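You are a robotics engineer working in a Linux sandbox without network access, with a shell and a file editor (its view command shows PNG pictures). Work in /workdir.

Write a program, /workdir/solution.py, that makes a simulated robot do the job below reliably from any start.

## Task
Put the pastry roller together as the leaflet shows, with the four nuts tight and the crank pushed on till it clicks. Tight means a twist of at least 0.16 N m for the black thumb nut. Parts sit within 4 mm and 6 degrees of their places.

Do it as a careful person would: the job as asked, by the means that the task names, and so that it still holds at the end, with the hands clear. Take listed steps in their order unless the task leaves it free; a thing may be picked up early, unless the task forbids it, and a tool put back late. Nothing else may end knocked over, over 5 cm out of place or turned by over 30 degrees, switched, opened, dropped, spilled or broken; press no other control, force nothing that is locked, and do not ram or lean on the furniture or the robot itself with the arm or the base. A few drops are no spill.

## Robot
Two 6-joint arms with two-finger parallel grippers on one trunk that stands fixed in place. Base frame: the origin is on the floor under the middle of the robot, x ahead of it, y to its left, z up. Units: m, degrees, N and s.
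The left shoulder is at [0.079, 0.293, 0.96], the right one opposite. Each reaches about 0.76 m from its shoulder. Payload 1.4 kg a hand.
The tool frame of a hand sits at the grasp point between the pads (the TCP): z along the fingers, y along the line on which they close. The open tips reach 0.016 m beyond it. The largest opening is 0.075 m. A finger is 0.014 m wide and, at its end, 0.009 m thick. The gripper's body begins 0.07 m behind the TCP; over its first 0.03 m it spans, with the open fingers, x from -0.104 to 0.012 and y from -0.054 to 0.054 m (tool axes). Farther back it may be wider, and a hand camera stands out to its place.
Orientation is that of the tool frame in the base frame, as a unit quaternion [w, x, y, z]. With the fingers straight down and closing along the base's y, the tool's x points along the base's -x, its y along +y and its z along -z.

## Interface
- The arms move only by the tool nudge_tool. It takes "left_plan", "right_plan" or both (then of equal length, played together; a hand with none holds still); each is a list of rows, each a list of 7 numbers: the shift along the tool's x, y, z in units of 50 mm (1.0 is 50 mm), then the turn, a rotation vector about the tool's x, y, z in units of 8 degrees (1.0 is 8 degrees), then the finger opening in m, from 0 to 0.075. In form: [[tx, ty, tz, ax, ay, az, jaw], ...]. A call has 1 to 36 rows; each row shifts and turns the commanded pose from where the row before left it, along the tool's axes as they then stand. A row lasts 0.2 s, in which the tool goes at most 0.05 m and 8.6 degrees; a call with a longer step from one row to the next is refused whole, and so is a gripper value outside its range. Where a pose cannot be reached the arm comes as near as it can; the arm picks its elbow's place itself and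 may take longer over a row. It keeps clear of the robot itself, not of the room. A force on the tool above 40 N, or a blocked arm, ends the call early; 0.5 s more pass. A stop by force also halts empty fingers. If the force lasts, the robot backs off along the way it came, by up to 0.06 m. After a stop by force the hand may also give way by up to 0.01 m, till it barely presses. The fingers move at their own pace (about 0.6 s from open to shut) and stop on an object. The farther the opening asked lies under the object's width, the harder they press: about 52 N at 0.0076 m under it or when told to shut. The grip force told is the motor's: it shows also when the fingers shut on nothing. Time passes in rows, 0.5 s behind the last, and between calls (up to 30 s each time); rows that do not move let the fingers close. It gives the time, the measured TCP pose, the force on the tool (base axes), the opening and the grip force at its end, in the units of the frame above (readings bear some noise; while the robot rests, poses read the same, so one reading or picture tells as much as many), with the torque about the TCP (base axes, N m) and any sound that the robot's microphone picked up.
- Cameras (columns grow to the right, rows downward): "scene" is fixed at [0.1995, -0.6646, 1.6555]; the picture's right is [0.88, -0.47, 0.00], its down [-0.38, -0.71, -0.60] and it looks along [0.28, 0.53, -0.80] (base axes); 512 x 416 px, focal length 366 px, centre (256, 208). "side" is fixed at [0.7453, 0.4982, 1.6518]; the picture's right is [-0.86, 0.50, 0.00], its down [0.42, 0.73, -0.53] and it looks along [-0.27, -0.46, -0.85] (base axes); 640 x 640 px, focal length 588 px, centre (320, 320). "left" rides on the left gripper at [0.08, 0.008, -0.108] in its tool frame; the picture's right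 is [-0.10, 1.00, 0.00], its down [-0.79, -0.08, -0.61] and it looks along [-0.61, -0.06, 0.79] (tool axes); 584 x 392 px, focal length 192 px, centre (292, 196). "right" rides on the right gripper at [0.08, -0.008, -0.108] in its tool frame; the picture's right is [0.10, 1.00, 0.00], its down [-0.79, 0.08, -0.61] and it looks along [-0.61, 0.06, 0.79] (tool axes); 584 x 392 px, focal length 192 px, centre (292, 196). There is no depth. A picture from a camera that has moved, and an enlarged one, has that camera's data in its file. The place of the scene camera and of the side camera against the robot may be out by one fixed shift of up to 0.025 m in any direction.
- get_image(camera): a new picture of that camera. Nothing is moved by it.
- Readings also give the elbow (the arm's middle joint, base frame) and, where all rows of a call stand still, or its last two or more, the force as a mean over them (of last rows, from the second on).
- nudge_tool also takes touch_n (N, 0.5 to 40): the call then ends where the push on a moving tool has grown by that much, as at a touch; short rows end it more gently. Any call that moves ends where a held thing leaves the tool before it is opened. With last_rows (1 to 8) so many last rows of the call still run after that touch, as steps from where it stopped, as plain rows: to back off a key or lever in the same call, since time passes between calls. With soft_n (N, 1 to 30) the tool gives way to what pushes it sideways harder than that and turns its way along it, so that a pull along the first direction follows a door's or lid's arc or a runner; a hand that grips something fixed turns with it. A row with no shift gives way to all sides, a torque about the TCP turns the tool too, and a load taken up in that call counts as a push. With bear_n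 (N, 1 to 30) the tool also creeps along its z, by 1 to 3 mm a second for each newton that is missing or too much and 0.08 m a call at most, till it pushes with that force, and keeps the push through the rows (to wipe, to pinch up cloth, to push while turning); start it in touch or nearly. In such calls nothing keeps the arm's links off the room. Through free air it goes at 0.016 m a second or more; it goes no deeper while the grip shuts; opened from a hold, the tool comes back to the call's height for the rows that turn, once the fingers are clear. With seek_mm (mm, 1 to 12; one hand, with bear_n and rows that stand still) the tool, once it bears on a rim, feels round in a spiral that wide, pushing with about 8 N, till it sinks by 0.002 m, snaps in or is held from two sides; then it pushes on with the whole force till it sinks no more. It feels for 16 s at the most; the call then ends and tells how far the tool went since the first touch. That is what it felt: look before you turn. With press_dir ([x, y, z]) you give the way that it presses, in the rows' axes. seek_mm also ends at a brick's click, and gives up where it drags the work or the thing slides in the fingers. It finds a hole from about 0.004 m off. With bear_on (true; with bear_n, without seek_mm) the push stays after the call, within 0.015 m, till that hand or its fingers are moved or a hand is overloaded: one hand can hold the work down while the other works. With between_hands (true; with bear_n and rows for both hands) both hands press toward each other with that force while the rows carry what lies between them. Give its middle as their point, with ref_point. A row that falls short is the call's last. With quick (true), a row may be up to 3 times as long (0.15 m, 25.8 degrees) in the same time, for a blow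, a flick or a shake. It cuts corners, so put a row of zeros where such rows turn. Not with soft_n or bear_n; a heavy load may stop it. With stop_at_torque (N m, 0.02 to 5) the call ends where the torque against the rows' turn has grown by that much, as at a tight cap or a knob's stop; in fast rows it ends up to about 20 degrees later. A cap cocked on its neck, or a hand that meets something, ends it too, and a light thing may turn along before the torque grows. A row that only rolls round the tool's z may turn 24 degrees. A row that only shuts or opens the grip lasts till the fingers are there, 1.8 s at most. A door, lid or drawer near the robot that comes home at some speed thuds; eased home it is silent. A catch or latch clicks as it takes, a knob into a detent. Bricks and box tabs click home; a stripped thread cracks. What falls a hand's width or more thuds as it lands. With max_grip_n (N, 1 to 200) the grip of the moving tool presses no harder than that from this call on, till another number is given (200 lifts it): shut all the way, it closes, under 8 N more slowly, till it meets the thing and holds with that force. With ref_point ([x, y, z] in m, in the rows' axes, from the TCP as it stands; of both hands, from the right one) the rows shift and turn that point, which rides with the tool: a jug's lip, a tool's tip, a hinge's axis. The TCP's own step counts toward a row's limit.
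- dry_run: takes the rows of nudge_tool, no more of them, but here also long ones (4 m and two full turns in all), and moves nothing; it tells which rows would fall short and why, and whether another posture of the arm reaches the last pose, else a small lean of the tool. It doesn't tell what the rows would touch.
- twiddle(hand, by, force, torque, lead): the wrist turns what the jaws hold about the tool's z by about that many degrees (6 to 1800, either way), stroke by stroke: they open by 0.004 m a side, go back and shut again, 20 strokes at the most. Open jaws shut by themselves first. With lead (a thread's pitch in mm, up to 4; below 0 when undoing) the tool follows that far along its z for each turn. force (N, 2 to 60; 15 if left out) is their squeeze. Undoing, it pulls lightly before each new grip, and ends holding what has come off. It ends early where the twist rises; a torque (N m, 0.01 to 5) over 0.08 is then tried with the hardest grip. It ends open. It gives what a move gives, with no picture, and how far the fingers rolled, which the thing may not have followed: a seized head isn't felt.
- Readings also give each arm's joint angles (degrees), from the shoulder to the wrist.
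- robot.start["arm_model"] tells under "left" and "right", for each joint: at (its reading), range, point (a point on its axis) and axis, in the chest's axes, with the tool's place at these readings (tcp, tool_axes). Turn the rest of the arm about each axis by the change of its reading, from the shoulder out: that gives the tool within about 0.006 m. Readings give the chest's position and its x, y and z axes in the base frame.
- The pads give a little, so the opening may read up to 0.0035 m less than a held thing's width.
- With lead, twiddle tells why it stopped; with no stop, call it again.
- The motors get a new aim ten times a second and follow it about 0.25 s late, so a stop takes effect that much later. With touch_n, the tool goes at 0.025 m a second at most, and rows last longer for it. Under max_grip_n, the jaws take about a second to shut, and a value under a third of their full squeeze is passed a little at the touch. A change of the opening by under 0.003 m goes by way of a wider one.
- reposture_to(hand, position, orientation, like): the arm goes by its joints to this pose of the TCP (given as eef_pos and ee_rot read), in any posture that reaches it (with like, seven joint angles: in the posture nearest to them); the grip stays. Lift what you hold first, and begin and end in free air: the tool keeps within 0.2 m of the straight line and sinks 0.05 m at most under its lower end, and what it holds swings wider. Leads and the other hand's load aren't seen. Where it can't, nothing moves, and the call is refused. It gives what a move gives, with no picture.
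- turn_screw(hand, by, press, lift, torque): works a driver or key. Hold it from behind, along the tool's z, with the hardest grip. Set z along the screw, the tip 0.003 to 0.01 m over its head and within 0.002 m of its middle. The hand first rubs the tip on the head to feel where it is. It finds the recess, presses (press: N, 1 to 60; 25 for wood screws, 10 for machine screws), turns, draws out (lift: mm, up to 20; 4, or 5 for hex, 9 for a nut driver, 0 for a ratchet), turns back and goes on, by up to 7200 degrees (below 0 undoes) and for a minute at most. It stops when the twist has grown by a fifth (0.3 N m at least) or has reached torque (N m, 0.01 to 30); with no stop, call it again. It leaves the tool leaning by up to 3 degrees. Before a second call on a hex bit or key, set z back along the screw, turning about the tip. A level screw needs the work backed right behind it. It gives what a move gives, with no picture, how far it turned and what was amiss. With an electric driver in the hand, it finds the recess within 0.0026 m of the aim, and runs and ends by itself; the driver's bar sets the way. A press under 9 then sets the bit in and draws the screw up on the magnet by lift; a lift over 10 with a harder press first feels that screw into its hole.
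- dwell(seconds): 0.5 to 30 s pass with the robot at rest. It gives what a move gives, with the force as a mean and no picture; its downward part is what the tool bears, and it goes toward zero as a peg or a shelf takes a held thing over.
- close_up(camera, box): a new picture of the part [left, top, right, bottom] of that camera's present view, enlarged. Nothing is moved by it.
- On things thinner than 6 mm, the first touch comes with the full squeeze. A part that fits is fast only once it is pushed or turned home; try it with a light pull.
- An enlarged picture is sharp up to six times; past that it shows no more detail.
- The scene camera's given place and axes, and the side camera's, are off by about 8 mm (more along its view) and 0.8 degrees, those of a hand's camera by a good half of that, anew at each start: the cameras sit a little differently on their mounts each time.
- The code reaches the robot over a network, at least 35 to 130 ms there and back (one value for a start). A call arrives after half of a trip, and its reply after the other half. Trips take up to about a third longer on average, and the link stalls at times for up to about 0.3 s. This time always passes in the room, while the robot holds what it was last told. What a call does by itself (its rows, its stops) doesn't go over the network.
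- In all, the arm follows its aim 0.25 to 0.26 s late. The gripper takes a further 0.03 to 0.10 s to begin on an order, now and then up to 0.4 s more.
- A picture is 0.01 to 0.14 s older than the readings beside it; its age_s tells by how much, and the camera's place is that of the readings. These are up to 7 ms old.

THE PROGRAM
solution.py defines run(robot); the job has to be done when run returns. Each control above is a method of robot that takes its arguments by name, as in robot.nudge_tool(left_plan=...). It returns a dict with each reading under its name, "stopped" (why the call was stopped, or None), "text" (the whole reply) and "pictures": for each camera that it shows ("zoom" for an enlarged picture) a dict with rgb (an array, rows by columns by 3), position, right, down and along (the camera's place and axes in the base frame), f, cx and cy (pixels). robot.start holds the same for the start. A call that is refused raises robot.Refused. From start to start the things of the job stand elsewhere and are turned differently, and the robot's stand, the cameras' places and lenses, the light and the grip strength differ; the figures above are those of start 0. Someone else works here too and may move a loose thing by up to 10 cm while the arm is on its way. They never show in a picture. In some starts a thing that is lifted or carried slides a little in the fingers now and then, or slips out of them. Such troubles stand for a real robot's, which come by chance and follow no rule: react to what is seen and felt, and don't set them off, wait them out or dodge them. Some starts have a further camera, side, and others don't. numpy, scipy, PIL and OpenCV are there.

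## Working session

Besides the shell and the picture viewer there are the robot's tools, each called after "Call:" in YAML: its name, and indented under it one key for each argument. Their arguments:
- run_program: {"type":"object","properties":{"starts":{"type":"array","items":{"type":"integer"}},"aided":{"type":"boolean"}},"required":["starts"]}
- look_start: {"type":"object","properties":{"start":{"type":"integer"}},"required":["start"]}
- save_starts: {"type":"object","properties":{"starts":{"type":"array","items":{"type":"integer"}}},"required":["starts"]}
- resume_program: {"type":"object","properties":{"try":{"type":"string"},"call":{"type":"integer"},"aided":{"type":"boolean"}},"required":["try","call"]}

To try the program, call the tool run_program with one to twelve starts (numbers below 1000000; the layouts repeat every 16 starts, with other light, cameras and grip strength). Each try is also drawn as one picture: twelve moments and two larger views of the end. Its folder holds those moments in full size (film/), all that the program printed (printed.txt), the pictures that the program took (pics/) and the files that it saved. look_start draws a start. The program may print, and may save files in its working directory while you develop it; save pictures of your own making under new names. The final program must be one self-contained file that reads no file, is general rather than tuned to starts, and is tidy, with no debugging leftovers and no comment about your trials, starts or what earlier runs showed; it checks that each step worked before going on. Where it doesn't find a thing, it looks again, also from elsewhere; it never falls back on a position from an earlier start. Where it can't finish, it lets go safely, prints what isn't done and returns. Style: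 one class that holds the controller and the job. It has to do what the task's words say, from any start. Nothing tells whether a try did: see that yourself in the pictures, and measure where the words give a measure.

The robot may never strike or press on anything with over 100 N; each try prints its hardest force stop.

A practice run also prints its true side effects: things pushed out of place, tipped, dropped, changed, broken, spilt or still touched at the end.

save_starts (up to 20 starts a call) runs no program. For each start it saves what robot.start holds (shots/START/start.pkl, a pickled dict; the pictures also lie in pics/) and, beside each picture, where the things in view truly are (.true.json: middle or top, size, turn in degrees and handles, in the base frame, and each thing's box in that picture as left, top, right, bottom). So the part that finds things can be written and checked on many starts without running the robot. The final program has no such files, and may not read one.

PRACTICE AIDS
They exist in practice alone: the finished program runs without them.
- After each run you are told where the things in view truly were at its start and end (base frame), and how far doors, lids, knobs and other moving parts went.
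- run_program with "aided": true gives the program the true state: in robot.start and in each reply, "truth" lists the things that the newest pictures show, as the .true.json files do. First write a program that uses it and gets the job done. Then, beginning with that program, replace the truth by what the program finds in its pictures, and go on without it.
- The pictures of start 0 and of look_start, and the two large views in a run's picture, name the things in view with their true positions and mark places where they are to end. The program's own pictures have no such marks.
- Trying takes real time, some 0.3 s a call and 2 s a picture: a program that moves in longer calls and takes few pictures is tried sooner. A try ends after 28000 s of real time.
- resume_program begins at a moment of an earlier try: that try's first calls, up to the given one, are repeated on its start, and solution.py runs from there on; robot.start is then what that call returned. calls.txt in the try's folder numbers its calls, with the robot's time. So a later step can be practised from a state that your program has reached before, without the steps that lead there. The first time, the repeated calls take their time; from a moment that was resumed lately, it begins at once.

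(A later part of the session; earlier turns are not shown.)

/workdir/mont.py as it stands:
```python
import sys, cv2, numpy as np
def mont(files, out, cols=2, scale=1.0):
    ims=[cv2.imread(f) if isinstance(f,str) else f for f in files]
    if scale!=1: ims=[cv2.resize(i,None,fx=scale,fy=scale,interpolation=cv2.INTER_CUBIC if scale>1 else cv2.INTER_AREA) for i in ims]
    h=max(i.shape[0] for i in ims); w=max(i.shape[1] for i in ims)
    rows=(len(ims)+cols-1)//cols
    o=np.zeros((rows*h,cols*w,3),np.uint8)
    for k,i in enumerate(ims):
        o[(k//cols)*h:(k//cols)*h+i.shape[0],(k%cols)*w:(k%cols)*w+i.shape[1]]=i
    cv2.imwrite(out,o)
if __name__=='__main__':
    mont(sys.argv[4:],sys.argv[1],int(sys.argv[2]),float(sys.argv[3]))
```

Call:
run_program:
  starts: [3,1,7,12]
  aided: true

```text
start 3: the program ran to its end; ended at 63 s after 68 calls; force stops 0; side effects: none; picture: runs/004_start3/film.png
truly, at the start (base frame, m): pastry roller base middle [0.352, -0.164, 0.812], turned -93.0 degrees; riser block middle [0.397, 0.264, 0.764], turned 96.0 degrees; riser block middle [0.387, 0.063, 0.764], turned -94.0 degrees; lower bearing middle [0.349, 0.167, 0.754], turned 174.0 degrees; lower bearing middle [0.507, 0.365, 0.75], turned 137.0 degrees; middle bearing middle [0.597, -0.067, 0.76], turned -24.0 degrees; middle bearing middle [0.414, 0.167, 0.764], turned 99.0 degrees; bearing cap middle [0.493, 0.12, 0.754], turned 160.0 degrees; bearing cap middle [0.548, -0.218, 0.75], turned 175.0 degrees; long drive roller middle [0.286, -0.467, 0.767], turned 180.0 degrees; short top roller middle [0.361, -0.458, 0.767], turned 180.0 degrees; feed table middle [0.554, -0.425, 0.789], turned 2.0 degrees; flour pan middle [0.44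, -0.405, 0.757], turned -90.0 degrees; black thumb nut middle [0.488, 0.261, 0.753], turned -9.0 degrees; black thumb nut middle [0.266, 0.201, 0.753], turned 145.0 degrees; black thumb nut middle [0.625, 0.1, 0.749], turned 77.0 degrees
truly, at the end (base frame, m): pastry roller base middle [0.352, -0.164, 0.812], turned -93.0 degrees; riser block middle [0.397, 0.264, 0.764], turned 96.0 degrees; riser block middle [0.387, 0.063, 0.764], turned -94.0 degrees; lower bearing middle [0.349, 0.167, 0.754], turned 174.0 degrees; lower bearing middle [0.507, 0.365, 0.75], turned 137.0 degrees; middle bearing middle [0.597, -0.067, 0.76], turned -24.0 degrees; middle bearing middle [0.414, 0.167, 0.764], turned 99.0 degrees; bearing cap middle [0.493, 0.12, 0.754], turned 160.0 degrees; bearing cap middle [0.548, -0.218, 0.75], turned 175.0 degrees; long drive roller middle [0.286, -0.467, 0.767], turned 180.0 degrees; short top roller middle [0.361, -0.458, 0.767], turned 180.0 degrees; feed table middle [0.554, -0.425, 0.789], turned 2.0 degrees; flour pan middle [0.44, -0.405, 0.757], turned -90.0 degrees; black thumb nut middle [0.488, 0.261, 0.753], turned -9.0 degrees; black thumb nut middle [0.266, 0.201, 0.753], turned 145.0 degrees; black thumb nut middle [0.625, 0.1, 0.749], turned 77.0 degrees
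 -0.8 -0.4] F [0.5, -0.1, 0.0] gap 0.0751 0.0 
pose t=11.3 pos [0.2741, -0.1628, 0.9266] lag mm [ 0.  -0.3  0.3] deg [-0.1  0.6  0.4] F [0.4, -0.3, -0.6] gap 0.0751 0.0 
pose t=14.0 pos [0.4185, -0.3418, 0.9916] lag mm [-0.1  1.5  0.4] deg [0.3 0.3 0.1] F [0.0, -0.1, 0.0] gap 0.0751 0.2 
pose t=18.4 pos [0.3601, -0.2524, 0.9827] lag mm [1.3 0.1 0.8] deg [-0.5  0.1 -0.4] F [-0.4, -0.8, 0.2] gap 0.0751 0.0 
pose t=20.0 pos [0.2721, -0.233, 0.9826] lag mm [1.6 0.3 0.2] deg [0.3 0.3 0.5] F [0.3, 0.3, 0.0] gap 0.0751 0.0 
pose t=21.4 pos [0.2982, -0.12, 0.9333] lag mm [0.8 3.6 0.4] deg [-0.3  0.6 -0.2] F [-1.7, -2.4, -1.4] gap 0.0751 0.0 
pose t=24.3 pos [0.2559, -0.1208, 0.9445] lag mm [ 0.6  0.5 -0.7] deg [ 0.5  0.5 -0. ] F [1.3, 1.4, 0.6] gap 0.0751 0.1 
pose t=26.2 pos [0.2427, -0.3427, 0.9756] lag mm [2.6 0.2 0.8] deg [ 0.6  0.1 -0.2] F [0.9, 0.4, 1.3] gap 0.0751 0.1 
pose t=30.1 pos [0.3246, -0.2137, 0.985] lag mm [-1.6  0.9 -0. ] deg [-0.1  0.2 -0. ] F [-2.4, 0.2, -0.6] gap 0.0751 0.1 
pose t=33.4 pos [0.3647, -0.3007, 0.9852] lag mm [-0.2  2.8 -0.3] deg [-0.2 -0.1 -0.2] F [-2.3, -0.2, -1.4] gap 0.0751 0.0 
pose t=35.1 pos [0.2835, -0.1546, 0.9518] lag mm [ 0.1  1.6 -3.3] deg [-0.1  0.6 -0.2] F [0.9, 0.3, 0.4] gap 0.0751 0.1 
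pose t=36.2 pos [0.3262, -0.0903, 0.9861] lag mm [-2.9  0.6 -1.8] deg [-0.  -0.1  0.5] F [-2.1, -2.1, -1.5] gap 0.0751 0.1 
pose t=39.1 pos [0.2659, -0.1657, 0.9503] lag mm [-0.6  0.3 -0.4] deg [ 0.7 -0.2 -0.4] F [0.5, 0.4, -0.8] gap 0.0751 0.0 
pose t=45.1 pos [0.3312, 0.0006, 0.9953] lag mm [-2.6  1.1 -2.7] deg [-0.1 -0.7  0.2] F [-0.6, 0.1, 0.6] gap 0.0749 0.0 
pose t=48.8 pos [0.3141, -0.0049, 0.9626] lag mm [ 0.4 -0.2 -3.6] deg [ 0.1  0.9 -0.4] F [1.6, -0.1, 1.1] gap 0.0749 0.1 
pose t=50.9 pos [0.2292, -0.0434, 0.9645] lag mm [ 1.2 -0.6 -1.7] deg [-0.1  0.2  0.3] F [1.4, -2.8, 0.9] gap 0.0749 0.0 
pose t=53.2 pos [0.2098, -0.1724, 0.968] lag mm [ 1.9 -0.6  3.3] deg [ 0.  -0.6 -0.4] F [1.2, -3.0, 1.1] gap 0.0749 0.0 
pose t=56.9 pos [0.4082, -0.0787, 0.9766] lag mm [-1.4 -1.8 -5. ] deg [-0.8 -0.9  0.4] F [-0.6, -0.7, -0.6] gap 0.0749 0.1 
pose t=58.4 pos [0.3156, 0.0135, 0.9997] lag mm [-1.1 -2.5 -2.9] deg [-0.4 -0.3 -0. ] F [0.0, -0.3, -0.3] gap 0.0749 0.0 
pose t=59.9 pos [0.228, -0.0272, 0.9653] lag mm [-0.8 -0.3 -0.3] deg [-0.4  0.4  0.1] F [1.2, -2.0, 0.6] gap 0.0749 0.1 
pose t=62.8 pos [0.295, -0.0443, 0.9948] lag mm [-2.1  4.   0.5] deg [ 0.1  0.4 -0.5] F [-0.8, 1.8, -0.1] gap 0.0749 0.0 
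end 08:45:36 86.31847262382507

start 1: the program ran to its end; ended at 73 s after 68 calls; force stops 0; side effects: none; picture: runs/004_start1/film.png
truly, at the start (base frame, m): pastry roller base middle [0.43, -0.05, 0.812], turned -90.0 degrees; riser block middle [0.472, 0.502, 0.76], turned -33.0 degrees; riser block middle [0.45, 0.338, 0.764], turned 81.0 degrees; lower bearing middle [0.397, 0.078, 0.75], turned -92.0 degrees; lower bearing middle [0.336, 0.349, 0.754], turned 121.0 degrees; middle bearing middle [0.582, 0.224, 0.764], turned -15.0 degrees; middle bearing middle [0.489, 0.237, 0.764], turned 119.0 degrees; bearing cap middle [0.605, 0.463, 0.75], turned 46.0 degrees; bearing cap middle [0.662, 0.172, 0.75], turned 11.0 degrees; long drive roller middle [0.325, -0.379, 0.767], turned -177.0 degrees; short top roller middle [0.399, -0.366, 0.767], turned -177.0 degrees; feed table middle [0.51, -0.242, 0.789], turned -114.0 degrees; flour pan middle [0.627, 0.003, 0.753], turned 5.0 degrees; black thumb nut middle [0.416, 0.199, 0.753], turned -127.0 degrees; black thumb nut middle [0.384, 0.433, 0.749], turned -32.0 degrees; black thumb nut middle [0.297, 0.453, 0.749], turned -90.0 degrees
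truly, at the end (base frame, m): pastry roller base middle [0.43, -0.05, 0.812], turned -90.0 degrees; riser block middle [0.472, 0.502, 0.76], turned -33.0 degrees; riser block middle [0.45, 0.338, 0.764], turned 81.0 degrees; lower bearing middle [0.397, 0.078, 0.75], turned -92.0 degrees; lower bearing middle [0.336, 0.349, 0.754], turned 121.0 degrees; middle bearing middle [0.582, 0.224, 0.764], turned -15.0 degrees; middle bearing middle [0.489, 0.237, 0.764], turned 119.0 degrees; bearing cap middle [0.605, 0.463, 0.75], turned 46.0 degrees; bearing cap middle [0.662, 0.172, 0.75], turned 11.0 degrees; long drive roller middle [0.325, -0.379, 0.767], turned -177.0 degrees; short top roller middle [0.399, -0.366, 0.767], turned -177.0 degrees; feed table middle [0.51, -0.242, 0.789], turned -114.0 degrees; flour pan middle [0.627, 0.003, 0.753], turned 5.0 degrees; black thumb nut middle [0.416, 0.199, 0.753], turned -127.0 degrees; black thumb nut middle [0.384, 0.433, 0.749], turned -32.0 degrees; black thumb nut middle [0.297, 0.453, 0.749], turned -90.0 degrees
 -0.4] F [-0.3, -1.4, 0.5] gap 0.0749 0.0 
pose t=11.3 pos [0.4949, -0.2288, 0.9922] lag mm [-1.7  0.5  1. ] deg [0.7 0.2 0.1] F [-3.5, 0.6, -1.6] gap 0.0749 0.0 
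pose t=15.4 pos [0.351, -0.1184, 0.9801] lag mm [ 2.5  0.9 -2.3] deg [-0.3  0.4 -0. ] F [0.7, 0.2, 0.8] gap 0.0749 0.1 
pose t=18.9 pos [0.2319, -0.0451, 0.9819] lag mm [ 0.1  0.3 -1.2] deg [-0.1  0.4  0.2] F [0.2, 0.8, 0.5] gap 0.0749 0.0 
pose t=20.9 pos [0.3307, -0.0091, 0.9458] lag mm [-2.6 -1.8  0.6] deg [ 0.3  0.1 -0.5] F [-0.7, 0.2, 0.5] gap 0.0749 0.1 
pose t=23.0 pos [0.3189, -0.2284, 0.9744] lag mm [ 0.8  0.5 -0.4] deg [0.2 0.5 0. ] F [0.8, 0.7, 0.8] gap 0.0749 0.1 
pose t=26.8 pos [0.4037, -0.1029, 0.9846] lag mm [-0.5 -2.3 -0.4] deg [-0.3 -0.2 -0.1] F [-1.3, -1.3, -1.3] gap 0.0749 0.0 
pose t=28.4 pos [0.3429, -0.0524, 0.9519] lag mm [-1.6 -0.4  1.2] deg [-0.1  0.3 -0.1] F [-2.3, -0.9, -1.0] gap 0.0749 0.1 
pose t=30.2 pos [0.4065, -0.0915, 0.9759] lag mm [-0.5  2.7 -1.7] deg [ 0.5 -0.   0.2] F [1.9, 1.0, 0.3] gap 0.0749 0.0 
pose t=35.1 pos [0.4399, -0.1836, 0.9382] lag mm [-1.4  0.3  0.5] deg [0.3 0.5 0.1] F [-0.3, 0.0, -0.2] gap 0.0749 0.0 
pose t=37.0 pos [0.4598, -0.1328, 0.9648] lag mm [-1.2 -1.6  2.1] deg [ 0.1 -0.7 -0.5] F [-4.2, -2.1, -1.9] gap 0.0749 0.0 
pose t=40.9 pos [0.2517, -0.0105, 0.9589] lag mm [ 0.2 -0.2 -2.1] deg [ 0.5  0.1 -0.4] F [0.8, 0.8, 0.1] gap 0.0749 0.0 
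pose t=45.4 pos [0.4427, -0.1866, 0.9714] lag mm [-3.  -0.9 -0.5] deg [-0.1  0.5  0.2] F [-1.1, 0.6, -1.1] gap 0.0749 0.0 
pose t=54.4 pos [0.2432, 0.0073, 0.9857] lag mm [-0.3  2.6  1.8] deg [ 0.7  0.1 -0.5] F [0.3, 0.9, -0.6] gap 0.0751 0.0 
pose t=56.5 pos [0.3904, 0.112, 0.9657] lag mm [-1.3  2.7 -0.5] deg [-0.2  0.3  0.1] F [-2.9, 0.7, -1.4] gap 0.0751 0.1 
pose t=58.2 pos [0.343, -0.0628, 0.9485] lag mm [0.4 0.7 2.4] deg [ 0.7 -0.2 -0.2] F [-0.8, 1.1, -0.6] gap 0.0751 0.1 
pose t=60.3 pos [0.3072, 0.0706, 0.9658] lag mm [ 1.2 -0.6 -0.4] deg [-0.5 -0.2  0.5] F [1.3, -1.8, 0.7] gap 0.0751 0.1 
pose t=64.6 pos [0.28, -0.0291, 0.9606] lag mm [-0.6  0.9  0.9] deg [ 0.1 -0.4 -0.5] F [-1.8, 2.7, -0.4] gap 0.0751 0.0 
pose t=66.2 pos [0.3387, 0.0263, 0.9553] lag mm [ 1.3 -2.  -2.7] deg [-0.   0.3 -0.2] F [1.1, -1.8, 0.2] gap 0.0751 0.1 
pose t=69.0 pos [0.2861, -0.057, 0.9607] lag mm [ 0.2  0.8 -4. ] deg [ 0.4  0.8 -0.1] F [0.9, -0.4, -0.2] gap 0.0751 0.0 
pose t=72.8 pos [0.487, 0.0373, 0.9831] lag mm [-0.6  0.2  1.5] deg [ 0.1 -0.5  0.4] F [-1.6, -0.4, -1.2] gap 0.0751 0.1 
end 08:45:43 91.57613801956177

start 7: the program ran to its end; ended at 72 s after 68 calls; force stops 0; side effects: none; picture: runs/004_start7/film.png
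truly, at the start (base frame, m): pastry roller base middle [0.333, -0.149, 0.812], turned -83.0 degrees; riser block middle [0.435, 0.037, 0.76], turned -162.0 degrees; riser block middle [0.506, -0.11, 0.76], turned 179.0 degrees; lower bearing middle [0.353, 0.158, 0.754], turned 14.0 degrees; lower bearing middle [0.315, 0.299, 0.754], turned -128.0 degrees; middle bearing middle [0.536, 0.344, 0.76], turned 174.0 degrees; middle bearing middle [0.451, 0.154, 0.764], turned -151.0 degrees; bearing cap middle [0.271, 0.015, 0.75], turned -135.0 degrees; bearing cap middle [0.516, -0.002, 0.75], turned -72.0 degrees; long drive roller middle [0.236, -0.417, 0.767], turned 180.0 degrees; short top roller middle [0.311, -0.408, 0.767], turned 180.0 degrees; feed table middle [0.536, -0.225, 0.787], turned 128.0 degrees; flour pan middle [0.39, -0.355, 0.757], turned -90.0 degrees; black thumb nut middle [0.345, 0.417, 0.749], turned 177.0 degrees; black thumb nut middle [0.363, 0.02, 0.749], turned 154.0 degrees; black thumb nut middle [0.456, 0.253, 0.753], turned 69.0 degrees
truly, at the end (base frame, m): pastry roller base middle [0.333, -0.149, 0.812], turned -83.0 degrees; riser block middle [0.435, 0.037, 0.76], turned -162.0 degrees; riser block middle [0.506, -0.11, 0.76], turned 179.0 degrees; lower bearing middle [0.353, 0.158, 0.754], turned 14.0 degrees; lower bearing middle [0.315, 0.299, 0.754], turned -128.0 degrees; middle bearing middle [0.536, 0.344, 0.76], turned 174.0 degrees; middle bearing middle [0.451, 0.154, 0.764], turned -151.0 degrees; bearing cap middle [0.271, 0.015, 0.75], turned -135.0 degrees; bearing cap middle [0.516, -0.002, 0.75], turned -72.0 degrees; long drive roller middle [0.236, -0.417, 0.767], turned 180.0 degrees; short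 top roller middle [0.311, -0.408, 0.767], turned 180.0 degrees; feed table middle [0.536, -0.225, 0.787], turned 128.0 degrees; flour pan middle [0.39, -0.355, 0.757], turned -90.0 degrees; black thumb nut middle [0.345, 0.417, 0.749], turned 177.0 degrees; black thumb nut middle [0.363, 0.02, 0.749], turned 154.0 degrees; black thumb nut middle [0.456, 0.253, 0.753], turned 69.0 degrees
0.5] F [1.5, -0.6, 0.8] gap 0.0749 0.1 
pose t=12.1 pos [0.2549, -0.1472, 0.9263] lag mm [-0.2  0.3 -0. ] deg [0.1 0.6 0.5] F [1.0, -0.2, -0.2] gap 0.0749 0.0 
pose t=15.0 pos [0.3973, -0.3283, 0.9903] lag mm [-2.3  0.  -0.9] deg [ 0.2  0.3 -0. ] F [-2.3, 0.9, -1.2] gap 0.0749 0.0 
pose t=19.5 pos [0.3391, -0.2382, 0.9817] lag mm [-0.7 -0.7 -0.2] deg [-0.3  0.3  0.1] F [-1.8, 0.6, -1.2] gap 0.0749 0.0 
pose t=21.3 pos [0.251, -0.2189, 0.9824] lag mm [-0.5 -0.6  0. ] deg [0.1 0.6 0.7] F [1.5, 0.4, -0.1] gap 0.0749 0.1 
pose t=22.8 pos [0.2761, -0.11, 0.9322] lag mm [-2.3 -1.4 -0.7] deg [-0.1  0.5  0.2] F [-0.7, -2.0, 0.2] gap 0.0749 0.1 
pose t=25.8 pos [0.2359, -0.1056, 0.9441] lag mm [-0.4  0.7 -1.1] deg [ 0.3  0.1 -0. ] F [1.7, 1.4, 0.0] gap 0.0749 0.0 
pose t=28.1 pos [0.2223, -0.3283, 0.975] lag mm [ 1.2 -0.4  0.2] deg [ 0.2  0.  -0.3] F [0.0, -0.8, 0.7] gap 0.0749 0.1 
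pose t=32.3 pos [0.3053, -0.2, 0.9833] lag mm [-1.9 -0.4 -1.7] deg [-0.2  0.3 -0. ] F [-0.3, 0.0, -1.8] gap 0.0749 0.0 
pose t=35.8 pos [0.3448, -0.2882, 0.9847] lag mm [-1.1  0.3 -0.8] deg [-0.1 -0.5  0.2] F [-2.8, 0.1, -1.3] gap 0.0749 0.0 
pose t=37.7 pos [0.2636, -0.1409, 0.9534] lag mm [-0.8  0.3 -1.7] deg [-0.   0.5 -0.3] F [1.9, -0.4, 0.7] gap 0.0749 0.1 
pose t=39.1 pos [0.3095, -0.0764, 0.9885] lag mm [-0.6 -0.5  0.6] deg [-0.4 -0.2  0.6] F [0.5, 0.8, 0.4] gap 0.0749 0.0 
pose t=42.2 pos [0.2475, -0.1504, 0.9496] lag mm [-0.   0.6 -1.1] deg [ 0.1 -0.2 -0.5] F [1.1, 0.6, 0.2] gap 0.0749 0.1 
pose t=48.7 pos [0.3129, 0.016, 0.9972] lag mm [-1.9  1.5 -0.8] deg [-0.3 -0.5  0.2] F [-1.3, 1.1, -1.1] gap 0.0752 0.1 
pose t=52.6 pos [0.2944, 0.0102, 0.9639] lag mm [-0.3 -0.1 -2.3] deg [ 0.2  0.8 -0.5] F [1.2, -1.6, 1.6] gap 0.0752 0.1 
pose t=54.9 pos [0.2086, -0.028, 0.9668] lag mm [-0.4 -0.2  0.6] deg [ 0.1  0.4 -0.1] F [-0.7, 2.2, -1.0] gap 0.0752 0.0 
pose t=59.2 pos [0.2387, -0.0714, 0.9618] lag mm [-1.7 -0.7  3.8] deg [-0.5 -0.1 -0.1] F [-1.9, 2.9, -1.2] gap 0.0752 0.0 
pose t=64.9 pos [0.3897, -0.0639, 0.9756] lag mm [-0.9 -2.  -6. ] deg [-0.8 -0.7  0.1] F [1.2, -0.1, -0.1] gap 0.0752 0.0 
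pose t=66.5 pos [0.2962, 0.0299, 0.9958] lag mm [-1.5 -1.1 -6.8] deg [-0.7  0.  -0.5] F [-0.6, -0.4, -0.7] gap 0.0752 0.0 
pose t=68.2 pos [0.2087, -0.0132, 0.9644] lag mm [-1.1 -1.3 -1.2] deg [0.  0.4 0.2] F [1.9, -2.1, 0.0] gap 0.0752 0.1 
pose t=71.3 pos [0.2751, -0.0309, 0.9939] lag mm [-3.   2.4 -0.4] deg [ 0.3  0.5 -0.5] F [-0.1, 2.5, -1.6] gap 0.0752 0.1 
end 08:45:41 90.97189450263977

start 12: the program ran to its end; ended at 70 s after 68 calls; force stops 0; side effects: none; picture: runs/004_start12/film.png
truly, at the start (base frame, m): pastry roller base middle [0.314, -0.067, 0.812], turned 80.0 degrees; riser block middle [0.341, 0.169, 0.764], turned 53.0 degrees; riser block middle [0.235, 0.353, 0.764], turned -105.0 degrees; lower bearing middle [0.34, 0.235, 0.754], turned -90.0 degrees; lower bearing middle [0.206, 0.097, 0.75], turned -121.0 degrees; middle bearing middle [0.246, 0.163, 0.764], turned 73.0 degrees; middle bearing middle [0.308, 0.493, 0.76], turned -109.0 degrees; bearing cap middle [0.454, 0.384, 0.754], turned -89.0 degrees; bearing cap middle [0.541, -0.02, 0.75], turned 15.0 degrees; long drive roller middle [0.236, -0.367, 0.767], turned 180.0 degrees; short top roller middle [0.311, -0.358, 0.767], turned 180.0 degrees; feed table middle [0.508, -0.275, 0.789], turned 3.0 degrees; flour pan middle [0.39, -0.305, 0.757], turned -90.0 degrees; black thumb nut middle [0.435, 0.337, 0.753], turned -102.0 degrees; black thumb nut middle [0.282, 0.292, 0.753], turned -168.0 degrees; black thumb nut middle [0.224, 0.423, 0.749], turned 77.0 degrees
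truly, at the end (base frame, m): pastry roller base middle [0.314, -0.067, 0.812], turned 80.0 degrees; riser block middle [0.341, 0.169, 0.764], turned 53.0 degrees; riser block middle [0.235, 0.353, 0.764], turned -105.0 degrees; lower bearing middle [0.34, 0.235, 0.754], turned -90.0 degrees; lower bearing middle [0.206, 0.097, 0.75], turned -121.0 degrees; middle bearing middle [0.246, 0.163, 0.764], turned 73.0 degrees; middle bearing middle [0.308, 0.493, 0.76], turned -109.0 degrees; bearing cap middle [0.454, 0.384, 0.754], turned -89.0 degrees; bearing cap middle [0.541, -0.02, 0.75], turned 15.0 degrees; long drive roller middle [0.236, -0.367, 0.767], turned 180.0 degrees; short top roller middle [0.311, -0.358, 0.767], turned 180.0 degrees; feed table middle [0.508, -0.275, 0.789], turned 3.0 degrees; flour pan middle [0.39, -0.305, 0.757], turned -90.0 degrees; black thumb nut middle [0.435, 0.337, 0.753], turned -102.0 degrees; black thumb nut middle [0.282, 0.292, 0.753], turned -168.0 degrees; black thumb nut middle [0.224, 0.423, 0.749], turned 77.0 degrees
7] deg [0.1 0.6 0.5] F [2.2, 1.1, -0.3] gap 0.0751 0.0 
pose t=12.7 pos [0.3801, -0.2472, 0.9903] lag mm [-0.5 -0.9 -0.9] deg [0.3 0.2 0.1] F [-2.6, -0.4, -0.7] gap 0.0751 0.0 
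pose t=17.1 pos [0.3205, -0.1567, 0.9819] lag mm [-0.3 -1.2 -0. ] deg [-0.4  0.4 -0. ] F [1.3, -0.6, 0.3] gap 0.0751 0.0 
pose t=18.8 pos [0.2357, -0.1349, 0.9828] lag mm [3.2 1.4 0.4] deg [-0.3  0.3 -0. ] F [0.2, -0.9, 0.5] gap 0.0751 0.1 
pose t=23.7 pos [0.2511, -0.1575, 0.9763] lag mm [-0.7 -2.  -0.9] deg [-0.   0.4  0.2] F [-1.0, 0.7, -1.2] gap 0.0751 0.1 
pose t=27.0 pos [0.22, -0.0242, 0.9454] lag mm [2.7 0.1 0.2] deg [-0.2  0.3  0.1] F [0.3, 1.0, 0.4] gap 0.0751 0.1 
pose t=29.0 pos [0.2147, -0.2202, 0.9832] lag mm [12.6 25.7  8.4] deg [-1.9  0.7  2.8] F [0.3, 0.2, 1.6] gap 0.0751 0.0 
pose t=30.7 pos [0.3351, -0.1877, 0.9862] lag mm [ 8.2 18.8  0.7] deg [-2.6  2.1  1.3] F [-3.6, -1.1, -1.7] gap 0.0751 0.1 
pose t=32.5 pos [0.258, -0.037, 0.9638] lag mm [12.6 22.2  8.7] deg [-1.9  3.8  0.3] F [-0.6, -1.1, -0.2] gap 0.0751 0.1 
pose t=35.0 pos [0.3041, -0.0896, 0.9825] lag mm [13.1 21.6  4.9] deg [2.3 2.1 1.8] F [0.6, 1.3, 1.4] gap 0.0751 0.1 
pose t=39.8 pos [0.3346, -0.1793, 0.9394] lag mm [ 9.3 21.6  1.7] deg [-1.5 -1.5  2.9] F [-1.5, 0.5, 0.1] gap 0.0751 0.0 
pose t=41.6 pos [0.3555, -0.1284, 0.9639] lag mm [10.5 19.8  1.2] deg [-2.9 -0.8  2. ] F [-2.6, -1.2, -0.4] gap 0.0751 0.1 
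pose t=44.0 pos [0.3508, -0.1643, 1.001] lag mm [10.  21.   0.2] deg [-2.4  2.9  1. ] F [-2.2, -1.0, -2.3] gap 0.0751 0.0 
pose t=49.4 pos [0.2981, 0.0964, 1.0025] lag mm [ 2.3 -0.1  4.5] deg [ 0.7 -0.4  0.4] F [0.2, -0.2, 1.3] gap 0.075 0.0 
pose t=51.0 pos [0.3686, 0.0956, 0.9325] lag mm [-0.2 -1.7  1.7] deg [ 0.3 -0.6  0.5] F [-2.3, 0.9, -0.4] gap 0.075 0.0 
pose t=54.4 pos [0.275, 0.0928, 0.9644] lag mm [-0.7  0.5 -1.8] deg [-0.1  0.8 -0.5] F [1.5, -1.6, 1.3] gap 0.075 0.1 
pose t=56.1 pos [0.2254, -0.0784, 0.9477] lag mm [-1.2  2.1  1.6] deg [0.5 0.2 0.1] F [-1.0, 3.4, -1.4] gap 0.075 0.0 
pose t=59.3 pos [0.2222, 0.009, 0.9564] lag mm [ 0.8 -2.3 -1.6] deg [-0.4  0.2 -0.2] F [-0.3, -1.1, 1.2] gap 0.075 0.0 
pose t=64.9 pos [0.3713, 0.0194, 0.9786] lag mm [-0.3 -0.7 -3. ] deg [-0.5 -0.3  0.3] F [-2.0, -0.1, -0.4] gap 0.075 0.0 
pose t=66.4 pos [0.2793, 0.1117, 1.0] lag mm [ 0.6 -1.3 -2.6] deg [-0.5  0.8 -0.4] F [0.8, -1.3, 0.0] gap 0.075 0.0 
pose t=70.0 pos [0.2593, 0.0488, 0.9934] lag mm [ 0.2  0.1 -0.9] deg [ 0.1  0.4 -0.4] F [0.9, 0.9, -0.5] gap 0.075 0.0 
end 08:45:39 89.30112528800964
```

```bash
cd /workdir; ls runs; grep -h -E "begin|end" runs/00[4-7]*/printed.txt; cat runs/004*/printed.txt; ls -la runs/004*
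```

```text
002_start3
003_start3
004_start1
004_start12
004_start3
004_start7
begin 08:44:12
end 08:45:43 91.57613801956177
begin 08:44:10
end 08:45:39 89.30112528800964
begin 08:44:10
end 08:45:36 86.31847262382507
begin 08:44:10
end 08:45:41 90.97189450263977
begin 08:44:12
pose t=5.1 pos [0.2944, -0.2178, 0.9936] lag mm [ 3.2 -0.4  0.2] deg [0.4 0.5 0.5] F [1.3, -0.1, 0.0] gap 0.0749 0.1 
pose t=8.3 pos [0.3525, -0.0485, 0.93] lag mm [ 0.4 -0.   3.7] deg [-0.5 -0.1 -0.4] F [-0.3, -1.4, 0.5] gap 0.0749 0.0 
pose t=11.3 pos [0.4949, -0.2288, 0.9922] lag mm [-1.7  0.5  1. ] deg [0.7 0.2 0.1] F [-3.5, 0.6, -1.6] gap 0.0749 0.0 
pose t=15.4 pos [0.351, -0.1184, 0.9801] lag mm [ 2.5  0.9 -2.3] deg [-0.3  0.4 -0. ] F [0.7, 0.2, 0.8] gap 0.0749 0.1 
pose t=18.9 pos [0.2319, -0.0451, 0.9819] lag mm [ 0.1  0.3 -1.2] deg [-0.1  0.4  0.2] F [0.2, 0.8, 0.5] gap 0.0749 0.0 
pose t=20.9 pos [0.3307, -0.0091, 0.9458] lag mm [-2.6 -1.8  0.6] deg [ 0.3  0.1 -0.5] F [-0.7, 0.2, 0.5] gap 0.0749 0.1 
pose t=23.0 pos [0.3189, -0.2284, 0.9744] lag mm [ 0.8  0.5 -0.4] deg [0.2 0.5 0. ] F [0.8, 0.7, 0.8] gap 0.0749 0.1 
pose t=26.8 pos [0.4037, -0.1029, 0.9846] lag mm [-0.5 -2.3 -0.4] deg [-0.3 -0.2 -0.1] F [-1.3, -1.3, -1.3] gap 0.0749 0.0 
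pose t=28.4 pos [0.3429, -0.0524, 0.9519] lag mm [-1.6 -0.4  1.2] deg [-0.1  0.3 -0.1] F [-2.3, -0.9, -1.0] gap 0.0749 0.1 
pose t=30.2 pos [0.4065, -0.0915, 0.9759] lag mm [-0.5  2.7 -1.7] deg [ 0.5 -0.   0.2] F [1.9, 1.0, 0.3] gap 0.0749 0.0 
pose t=35.1 pos [0.4399, -0.1836, 0.9382] lag mm [-1.4  0.3  0.5] deg [0.3 0.5 0.1] F [-0.3, 0.0, -0.2] gap 0.0749 0.0 
pose t=37.0 pos [0.4598, -0.1328, 0.9648] lag mm [-1.2 -1.6  2.1] deg [ 0.1 -0.7 -0.5] F [-4.2, -2.1, -1.9] gap 0.0749 0.0 
pose t=40.9 pos [0.2517, -0.0105, 0.9589] lag mm [ 0.2 -0.2 -2.1] deg [ 0.5  0.1 -0.4] F [0.8, 0.8, 0.1] gap 0.0749 0.0 
pose t=45.4 pos [0.4427, -0.1866, 0.9714] lag mm [-3.  -0.9 -0.5] deg [-0.1  0.5  0.2] F [-1.1, 0.6, -1.1] gap 0.0749 0.0 
pose t=54.4 pos [0.2432, 0.0073, 0.9857] lag mm [-0.3  2.6  1.8] deg [ 0.7  0.1 -0.5] F [0.3, 0.9, -0.6] gap 0.0751 0.0 
pose t=56.5 pos [0.3904, 0.112, 0.9657] lag mm [-1.3  2.7 -0.5] deg [-0.2  0.3  0.1] F [-2.9, 0.7, -1.4] gap 0.0751 0.1 
pose t=58.2 pos [0.343, -0.0628, 0.9485] lag mm [0.4 0.7 2.4] deg [ 0.7 -0.2 -0.2] F [-0.8, 1.1, -0.6] gap 0.0751 0.1 
pose t=60.3 pos [0.3072, 0.0706, 0.9658] lag mm [ 1.2 -0.6 -0.4] deg [-0.5 -0.2  0.5] F [1.3, -1.8, 0.7] gap 0.0751 0.1 
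pose t=64.6 pos [0.28, -0.0291, 0.9606] lag mm [-0.6  0.9  0.9] deg [ 0.1 -0.4 -0.5] F [-1.8, 2.7, -0.4] gap 0.0751 0.0 
pose t=66.2 pos [0.3387, 0.0263, 0.9553] lag mm [ 1.3 -2.  -2.7] deg [-0.   0.3 -0.2] F [1.1, -1.8, 0.2] gap 0.0751 0.1 
pose t=69.0 pos [0.2861, -0.057, 0.9607] lag mm [ 0.2  0.8 -4. ] deg [ 0.4  0.8 -0.1] F [0.9, -0.4, -0.2] gap 0.0751 0.0 
pose t=72.8 pos [0.487, 0.0373, 0.9831] lag mm [-0.6  0.2  1.5] deg [ 0.1 -0.5  0.4] F [-1.6, -0.4, -1.2] gap 0.0751 0.1 
end 08:45:43 91.57613801956177
begin 08:44:10
pose t=6.2 pos [0.4309, -0.1701, 0.9477] lag mm [-1.9 -0.4  2.2] deg [-0.4 -0.5 -0.6] F [-1.6, -0.2, 0.2] gap 0.0751 0.1 
pose t=10.0 pos [0.2367, -0.0655, 0.9256] lag mm [ 0.6 -0.  -0.7] deg [0.1 0.6 0.5] F [2.2, 1.1, -0.3] gap 0.0751 0.0 
pose t=12.7 pos [0.3801, -0.2472, 0.9903] lag mm [-0.5 -0.9 -0.9] deg [0.3 0.2 0.1] F [-2.6, -0.4, -0.7] gap 0.0751 0.0 
pose t=17.1 pos [0.3205, -0.1567, 0.9819] lag mm [-0.3 -1.2 -0. ] deg [-0.4  0.4 -0. ] F [1.3, -0.6, 0.3] gap 0.0751 0.0 
pose t=18.8 pos [0.2357, -0.1349, 0.9828] lag mm [3.2 1.4 0.4] deg [-0.3  0.3 -0. ] F [0.2, -0.9, 0.5] gap 0.0751 0.1 
pose t=23.7 pos [0.2511, -0.1575, 0.9763] lag mm [-0.7 -2.  -0.9] deg [-0.   0.4  0.2] F [-1.0, 0.7, -1.2] gap 0.0751 0.1 
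pose t=27.0 pos [0.22, -0.0242, 0.9454] lag mm [2.7 0.1 0.2] deg [-0.2  0.3  0.1] F [0.3, 1.0, 0.4] gap 0.0751 0.1 
pose t=29.0 pos [0.2147, -0.2202, 0.9832] lag mm [12.6 25.7  8.4] deg [-1.9  0.7  2.8] F [0.3, 0.2, 1.6] gap 0.0751 0.0 
pose t=30.7 pos [0.3351, -0.1877, 0.9862] lag mm [ 8.2 18.8  0.7] deg [-2.6  2.1  1.3] F [-3.6, -1.1, -1.7] gap 0.0751 0.1 
pose t=32.5 pos [0.258, -0.037, 0.9638] lag mm [12.6 22.2  8.7] deg [-1.9  3.8  0.3] F [-0.6, -1.1, -0.2] gap 0.0751 0.1 
pose t=35.0 pos [0.3041, -0.0896, 0.9825] lag mm [13.1 21.6  4.9] deg [2.3 2.1 1.8] F [0.6, 1.3, 1.4] gap 0.0751 0.1 
pose t=39.8 pos [0.3346, -0.1793, 0.9394] lag mm [ 9.3 21.6  1.7] deg [-1.5 -1.5  2.9] F [-1.5, 0.5, 0.1] gap 0.0751 0.0 
pose t=41.6 pos [0.3555, -0.1284, 0.9639] lag mm [10.5 19.8  1.2] deg [-2.9 -0.8  2. ] F [-2.6, -1.2, -0.4] gap 0.0751 0.1 
pose t=44.0 pos [0.3508, -0.1643, 1.001] lag mm [10.  21.   0.2] deg [-2.4  2.9  1. ] F [-2.2, -1.0, -2.3] gap 0.0751 0.0 
pose t=49.4 pos [0.2981, 0.0964, 1.0025] lag mm [ 2.3 -0.1  4.5] deg [ 0.7 -0.4  0.4] F [0.2, -0.2, 1.3] gap 0.075 0.0 
pose t=51.0 pos [0.3686, 0.0956, 0.9325] lag mm [-0.2 -1.7  1.7] deg [ 0.3 -0.6  0.5] F [-2.3, 0.9, -0.4] gap 0.075 0.0 
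pose t=54.4 pos [0.275, 0.0928, 0.9644] lag mm [-0.7  0.5 -1.8] deg [-0.1  0.8 -0.5] F [1.5, -1.6, 1.3] gap 0.075 0.1 
pose t=56.1 pos [0.2254, -0.0784, 0.9477] lag mm [-1.2  2.1  1.6] deg [0.5 0.2 0.1] F [-1.0, 3.4, -1.4] gap 0.075 0.0 
pose t=59.3 pos [0.2222, 0.009, 0.9564] lag mm [ 0.8 -2.3 -1.6] deg [-0.4  0.2 -0.2] F [-0.3, -1.1, 1.2] gap 0.075 0.0 
pose t=64.9 pos [0.3713, 0.0194, 0.9786] lag mm [-0.3 -0.7 -3. ] deg [-0.5 -0.3  0.3] F [-2.0, -0.1, -0.4] gap 0.075 0.0 
pose t=66.4 pos [0.2793, 0.1117, 1.0] lag mm [ 0.6 -1.3 -2.6] deg [-0.5  0.8 -0.4] F [0.8, -1.3, 0.0] gap 0.075 0.0 
pose t=70.0 pos [0.2593, 0.0488, 0.9934] lag mm [ 0.2  0.1 -0.9] deg [ 0.1  0.4 -0.4] F [0.9, 0.9, -0.5] gap 0.075 0.0 
end 08:45:39 89.30112528800964
begin 08:44:10
pose t=3.3 pos [0.3411, -0.2585, 0.9912] lag mm [-0.6  1.5 -1. ] deg [-0.5 -0.3  0.4] F [-2.7, -0.4, -1.5] gap 0.0751 0.1 
pose t=7.2 pos [0.3727, -0.2921, 0.9549] lag mm [-0.5  0.5 -1.8] deg [ 0.7 -0.8 -0.4] F [0.5, -0.1, 0.0] gap 0.0751 0.0 
pose t=11.3 pos [0.2741, -0.1628, 0.9266] lag mm [ 0.  -0.3  0.3] deg [-0.1  0.6  0.4] F [0.4, -0.3, -0.6] gap 0.0751 0.0 
pose t=14.0 pos [0.4185, -0.3418, 0.9916] lag mm [-0.1  1.5  0.4] deg [0.3 0.3 0.1] F [0.0, -0.1, 0.0] gap 0.0751 0.2 
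pose t=18.4 pos [0.3601, -0.2524, 0.9827] lag mm [1.3 0.1 0.8] deg [-0.5  0.1 -0.4] F [-0.4, -0.8, 0.2] gap 0.0751 0.0 
pose t=20.0 pos [0.2721, -0.233, 0.9826] lag mm [1.6 0.3 0.2] deg [0.3 0.3 0.5] F [0.3, 0.3, 0.0] gap 0.0751 0.0 
pose t=21.4 pos [0.2982, -0.12, 0.9333] lag mm [0.8 3.6 0.4] deg [-0.3  0.6 -0.2] F [-1.7, -2.4, -1.4] gap 0.0751 0.0 
pose t=24.3 pos [0.2559, -0.1208, 0.9445] lag mm [ 0.6  0.5 -0.7] deg [ 0.5  0.5 -0. ] F [1.3, 1.4, 0.6] gap 0.0751 0.1 
pose t=26.2 pos [0.2427, -0.3427, 0.9756] lag mm [2.6 0.2 0.8] deg [ 0.6  0.1 -0.2] F [0.9, 0.4, 1.3] gap 0.0751 0.1 
pose t=30.1 pos [0.3246, -0.2137, 0.985] lag mm [-1.6  0.9 -0. ] deg [-0.1  0.2 -0. ] F [-2.4, 0.2, -0.6] gap 0.0751 0.1 
pose t=33.4 pos [0.3647, -0.3007, 0.9852] lag mm [-0.2  2.8 -0.3] deg [-0.2 -0.1 -0.2] F [-2.3, -0.2, -1.4] gap 0.0751 0.0 
pose t=35.1 pos [0.2835, -0.1546, 0.9518] lag mm [ 0.1  1.6 -3.3] deg [-0.1  0.6 -0.2] F [0.9, 0.3, 0.4] gap 0.0751 0.1 
pose t=36.2 pos [0.3262, -0.0903, 0.9861] lag mm [-2.9  0.6 -1.8] deg [-0.  -0.1  0.5] F [-2.1, -2.1, -1.5] gap 0.0751 0.1 
pose t=39.1 pos [0.2659, -0.1657, 0.9503] lag mm [-0.6  0.3 -0.4] deg [ 0.7 -0.2 -0.4] F [0.5, 0.4, -0.8] gap 0.0751 0.0 
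pose t=45.1 pos [0.3312, 0.0006, 0.9953] lag mm [-2.6  1.1 -2.7] deg [-0.1 -0.7  0.2] F [-0.6, 0.1, 0.6] gap 0.0749 0.0 
pose t=48.8 pos [0.3141, -0.0049, 0.9626] lag mm [ 0.4 -0.2 -3.6] deg [ 0.1  0.9 -0.4] F [1.6, -0.1, 1.1] gap 0.0749 0.1 
pose t=50.9 pos [0.2292, -0.0434, 0.9645] lag mm [ 1.2 -0.6 -1.7] deg [-0.1  0.2  0.3] F [1.4, -2.8, 0.9] gap 0.0749 0.0 
pose t=53.2 pos [0.2098, -0.1724, 0.968] lag mm [ 1.9 -0.6  3.3] deg [ 0.  -0.6 -0.4] F [1.2, -3.0, 1.1] gap 0.0749 0.0 
pose t=56.9 pos [0.4082, -0.0787, 0.9766] lag mm [-1.4 -1.8 -5. ] deg [-0.8 -0.9  0.4] F [-0.6, -0.7, -0.6] gap 0.0749 0.1 
pose t=58.4 pos [0.3156, 0.0135, 0.9997] lag mm [-1.1 -2.5 -2.9] deg [-0.4 -0.3 -0. ] F [0.0, -0.3, -0.3] gap 0.0749 0.0 
pose t=59.9 pos [0.228, -0.0272, 0.9653] lag mm [-0.8 -0.3 -0.3] deg [-0.4  0.4  0.1] F [1.2, -2.0, 0.6] gap 0.0749 0.1 
pose t=62.8 pos [0.295, -0.0443, 0.9948] lag mm [-2.1  4.   0.5] deg [ 0.1  0.4 -0.5] F [-0.8, 1.8, -0.1] gap 0.0749 0.0 
end 08:45:36 86.31847262382507
begin 08:44:10
pose t=3.9 pos [0.325, -0.2428, 0.9907] lag mm [ 2.3  2.2 -1.5] deg [-0.2 -0.1  0. ] F [1.0, 0.3, 0.1] gap 0.0749 0.2 
pose t=8.0 pos [0.3541, -0.2776, 0.9552] lag mm [-0.1 -0.  -1.5] deg [ 0.5 -0.5 -0.5] F [1.5, -0.6, 0.8] gap 0.0749 0.1 
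pose t=12.1 pos [0.2549, -0.1472, 0.9263] lag mm [-0.2  0.3 -0. ] deg [0.1 0.6 0.5] F [1.0, -0.2, -0.2] gap 0.0749 0.0 
pose t=15.0 pos [0.3973, -0.3283, 0.9903] lag mm [-2.3  0.  -0.9] deg [ 0.2  0.3 -0. ] F [-2.3, 0.9, -1.2] gap 0.0749 0.0 
pose t=19.5 pos [0.3391, -0.2382, 0.9817] lag mm [-0.7 -0.7 -0.2] deg [-0.3  0.3  0.1] F [-1.8, 0.6, -1.2] gap 0.0749 0.0 
pose t=21.3 pos [0.251, -0.2189, 0.9824] lag mm [-0.5 -0.6  0. ] deg [0.1 0.6 0.7] F [1.5, 0.4, -0.1] gap 0.0749 0.1 
pose t=22.8 pos [0.2761, -0.11, 0.9322] lag mm [-2.3 -1.4 -0.7] deg [-0.1  0.5  0.2] F [-0.7, -2.0, 0.2] gap 0.0749 0.1 
pose t=25.8 pos [0.2359, -0.1056, 0.9441] lag mm [-0.4  0.7 -1.1] deg [ 0.3  0.1 -0. ] F [1.7, 1.4, 0.0] gap 0.0749 0.0 
pose t=28.1 pos [0.2223, -0.3283, 0.975] lag mm [ 1.2 -0.4  0.2] deg [ 0.2  0.  -0.3] F [0.0, -0.8, 0.7] gap 0.0749 0.1 
pose t=32.3 pos [0.3053, -0.2, 0.9833] lag mm [-1.9 -0.4 -1.7] deg [-0.2  0.3 -0. ] F [-0.3, 0.0, -1.8] gap 0.0749 0.0 
pose t=35.8 pos [0.3448, -0.2882, 0.9847] lag mm [-1.1  0.3 -0.8] deg [-0.1 -0.5  0.2] F [-2.8, 0.1, -1.3] gap 0.0749 0.0 
pose t=37.7 pos [0.2636, -0.1409, 0.9534] lag mm [-0.8  0.3 -1.7] deg [-0.   0.5 -0.3] F [1.9, -0.4, 0.7] gap 0.0749 0.1 
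pose t=39.1 pos [0.3095, -0.0764, 0.9885] lag mm [-0.6 -0.5  0.6] deg [-0.4 -0.2  0.6] F [0.5, 0.8, 0.4] gap 0.0749 0.0 
pose t=42.2 pos [0.2475, -0.1504, 0.9496] lag mm [-0.   0.6 -1.1] deg [ 0.1 -0.2 -0.5] F [1.1, 0.6, 0.2] gap 0.0749 0.1 
pose t=48.7 pos [0.3129, 0.016, 0.9972] lag mm [-1.9  1.5 -0.8] deg [-0.3 -0.5  0.2] F [-1.3, 1.1, -1.1] gap 0.0752 0.1 
pose t=52.6 pos [0.2944, 0.0102, 0.9639] lag mm [-0.3 -0.1 -2.3] deg [ 0.2  0.8 -0.5] F [1.2, -1.6, 1.6] gap 0.0752 0.1 
pose t=54.9 pos [0.2086, -0.028, 0.9668] lag mm [-0.4 -0.2  0.6] deg [ 0.1  0.4 -0.1] F [-0.7, 2.2, -1.0] gap 0.0752 0.0 
pose t=59.2 pos [0.2387, -0.0714, 0.9618] lag mm [-1.7 -0.7  3.8] deg [-0.5 -0.1 -0.1] F [-1.9, 2.9, -1.2] gap 0.0752 0.0 
pose t=64.9 pos [0.3897, -0.0639, 0.9756] lag mm [-0.9 -2.  -6. ] deg [-0.8 -0.7  0.1] F [1.2, -0.1, -0.1] gap 0.0752 0.0 
pose t=66.5 pos [0.2962, 0.0299, 0.9958] lag mm [-1.5 -1.1 -6.8] deg [-0.7  0.  -0.5] F [-0.6, -0.4, -0.7] gap 0.0752 0.0 
pose t=68.2 pos [0.2087, -0.0132, 0.9644] lag mm [-1.1 -1.3 -1.2] deg [0.  0.4 0.2] F [1.9, -2.1, 0.0] gap 0.0752 0.1 
pose t=71.3 pos [0.2751, -0.0309, 0.9939] lag mm [-3.   2.4 -0.4] deg [ 0.3  0.5 -0.5] F [-0.1, 2.5, -1.6] gap 0.0752 0.1 
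end 08:45:41 90.97189450263977
runs/004_start1:
total 31212
drwxr-xr-x 4 agent agent     4096 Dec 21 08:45 .
drwxr-xr-x 8 agent agent     4096 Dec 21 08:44 ..
-rw-r--r-- 1 agent agent     1346 Jan  1  1970 calls.txt
drwxr-xr-x 2 agent agent     4096 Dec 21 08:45 film
-rw-r--r-- 1 agent agent  1542467 Jan  1  1970 film.png
-rw-r--r-- 1 agent agent 30382323 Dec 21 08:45 log.pkl
drwxr-xr-x 2 agent agent     4096 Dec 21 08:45 pics
-rw-r--r-- 1 agent agent     2710 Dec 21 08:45 printed.txt
-rw-r--r-- 1 agent agent     5905 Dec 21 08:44 solution.py

runs/004_start12:
total 31244
drwxr-xr-x 4 agent agent     4096 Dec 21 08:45 .
drwxr-xr-x 8 agent agent     4096 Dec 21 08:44 ..
-rw-r--r-- 1 agent agent     1349 Jan  1  1970 calls.txt
drwxr-xr-x 2 agent agent     4096 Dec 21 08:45 film
-rw-r--r-- 1 agent agent  1573554 Jan  1  1970 film.png
-rw-r--r-- 1 agent agent 30382480 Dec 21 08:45 log.pkl
drwxr-xr-x 2 agent agent     4096 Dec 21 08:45 pics
-rw-r--r-- 1 agent agent     2700 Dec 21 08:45 printed.txt
-rw-r--r-- 1 agent agent     5905 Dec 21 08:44 solution.py

runs/004_start3:
total 31276
drwxr-xr-x 4 agent agent     4096 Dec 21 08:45 .
drwxr-xr-x 8 agent agent     4096 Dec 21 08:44 ..
-rw-r--r-- 1 agent agent     1346 Jan  1  1970 calls.txt
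drwxr-xr-x 2 agent agent     4096 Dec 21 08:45 film
-rw-r--r-- 1 agent agent  1609008 Jan  1  1970 film.png
-rw-r--r-- 1 agent agent 30382323 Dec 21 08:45 log.pkl
drwxr-xr-x 2 agent agent     4096 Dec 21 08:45 pics
-rw-r--r-- 1 agent agent     2712 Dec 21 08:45 printed.txt
-rw-r--r-- 1 agent agent     5905 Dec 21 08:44 solution.py

runs/004_start7:
total 31220
drwxr-xr-x 4 agent agent     4096 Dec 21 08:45 .
drwxr-xr-x 8 agent agent     4096 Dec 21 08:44 ..
-rw-r--r-- 1 agent agent     1346 Jan  1  1970 calls.txt
drwxr-xr-x 2 agent agent     4096 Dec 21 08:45 film
-rw-r--r-- 1 agent agent  1550917 Jan  1  1970 film.png
-rw-r--r-- 1 agent agent 30382323 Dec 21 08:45 log.pkl
drwxr-xr-x 2 agent agent     4096 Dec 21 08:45 pics
-rw-r--r-- 1 agent agent     2715 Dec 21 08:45 printed.txt
-rw-r--r-- 1 agent agent     5905 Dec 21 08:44 solution.py
```

```bash
cd /workdir; df -h . | tail -1; python3 mont.py v/a.png 3 1.1 runs/004_start3/pics/0{04,06,08,10,12,16,18,20,24}_zoom.png; ls runs/004_start3/pics | head -12
```

```text
/dev/vda        252G  1.7G   80G   2% /
000_left.json
000_left.png
000_right.json
000_right.png
000_scene.json
000_scene.png
000_side.json
000_side.png
003_right.json
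003_right.png
004_zoom.json
004_zoom.png[ WARN:0@0.021] global loadsave.cpp:275 findDecoder imread_('runs/004_start3/pics/006_zoom.png'): can't open/read file: check file path/integrity
[ WARN:0@0.026] global loadsave.cpp:275 findDecoder imread_('runs/004_start3/pics/010_zoom.png'): can't open/read file: check file path/integrity
[ WARN:0@0.026] global loadsave.cpp:275 findDecoder imread_('runs/004_start3/pics/012_zoom.png'): can't open/read file: check file path/integrity
[ WARN:0@0.026] global loadsave.cpp:275 findDecoder imread_('runs/004_start3/pics/016_zoom.png'): can't open/read file: check file path/integrity
[ WARN:0@0.032] global loadsave.cpp:275 findDecoder imread_('runs/004_start3/pics/020_zoom.png'): can't open/read file: check file path/integrity
[ WARN:0@0.032] global loadsave.cpp:275 findDecoder imread_('runs/004_start3/pics/024_zoom.png'): can't open/read file: check file path/integrity
Traceback (most recent call last):
  File "/workdir/mont.py", line 12, in <module>
    mont(sys.argv[4:],sys.argv[1],int(sys.argv[2]),float(sys.argv[3]))
    ~~~~^^^^^^^^^^^^^^^^^^^^^^^^^^^^^^^^^^^^^^^^^^^^^^^^^^^^^^^^^^^^^^
  File "/workdir/mont.py", line 4, in mont
    if scale!=1: ims=[cv2.resize(i,None,fx=scale,fy=scale,interpolation=cv2.INTER_CUBIC if scale>1 else cv2.INTER_AREA) for i in ims]
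                      ~~~~~~~~~~^^^^^^^^^^^^^^^^^^^^^^^^^^^^^^^^^^^^^^^^^^^^^^^^^^^^^^^^^^^^^^^^^^^^^^^^^^^^^^^^^^^^^^^
cv2.error: OpenCV(4.12.0) /io/opencv/modules/imgproc/src/resize.cpp:4208: error: (-215:Assertion failed) !ssize.empty() in function 'resize'
```

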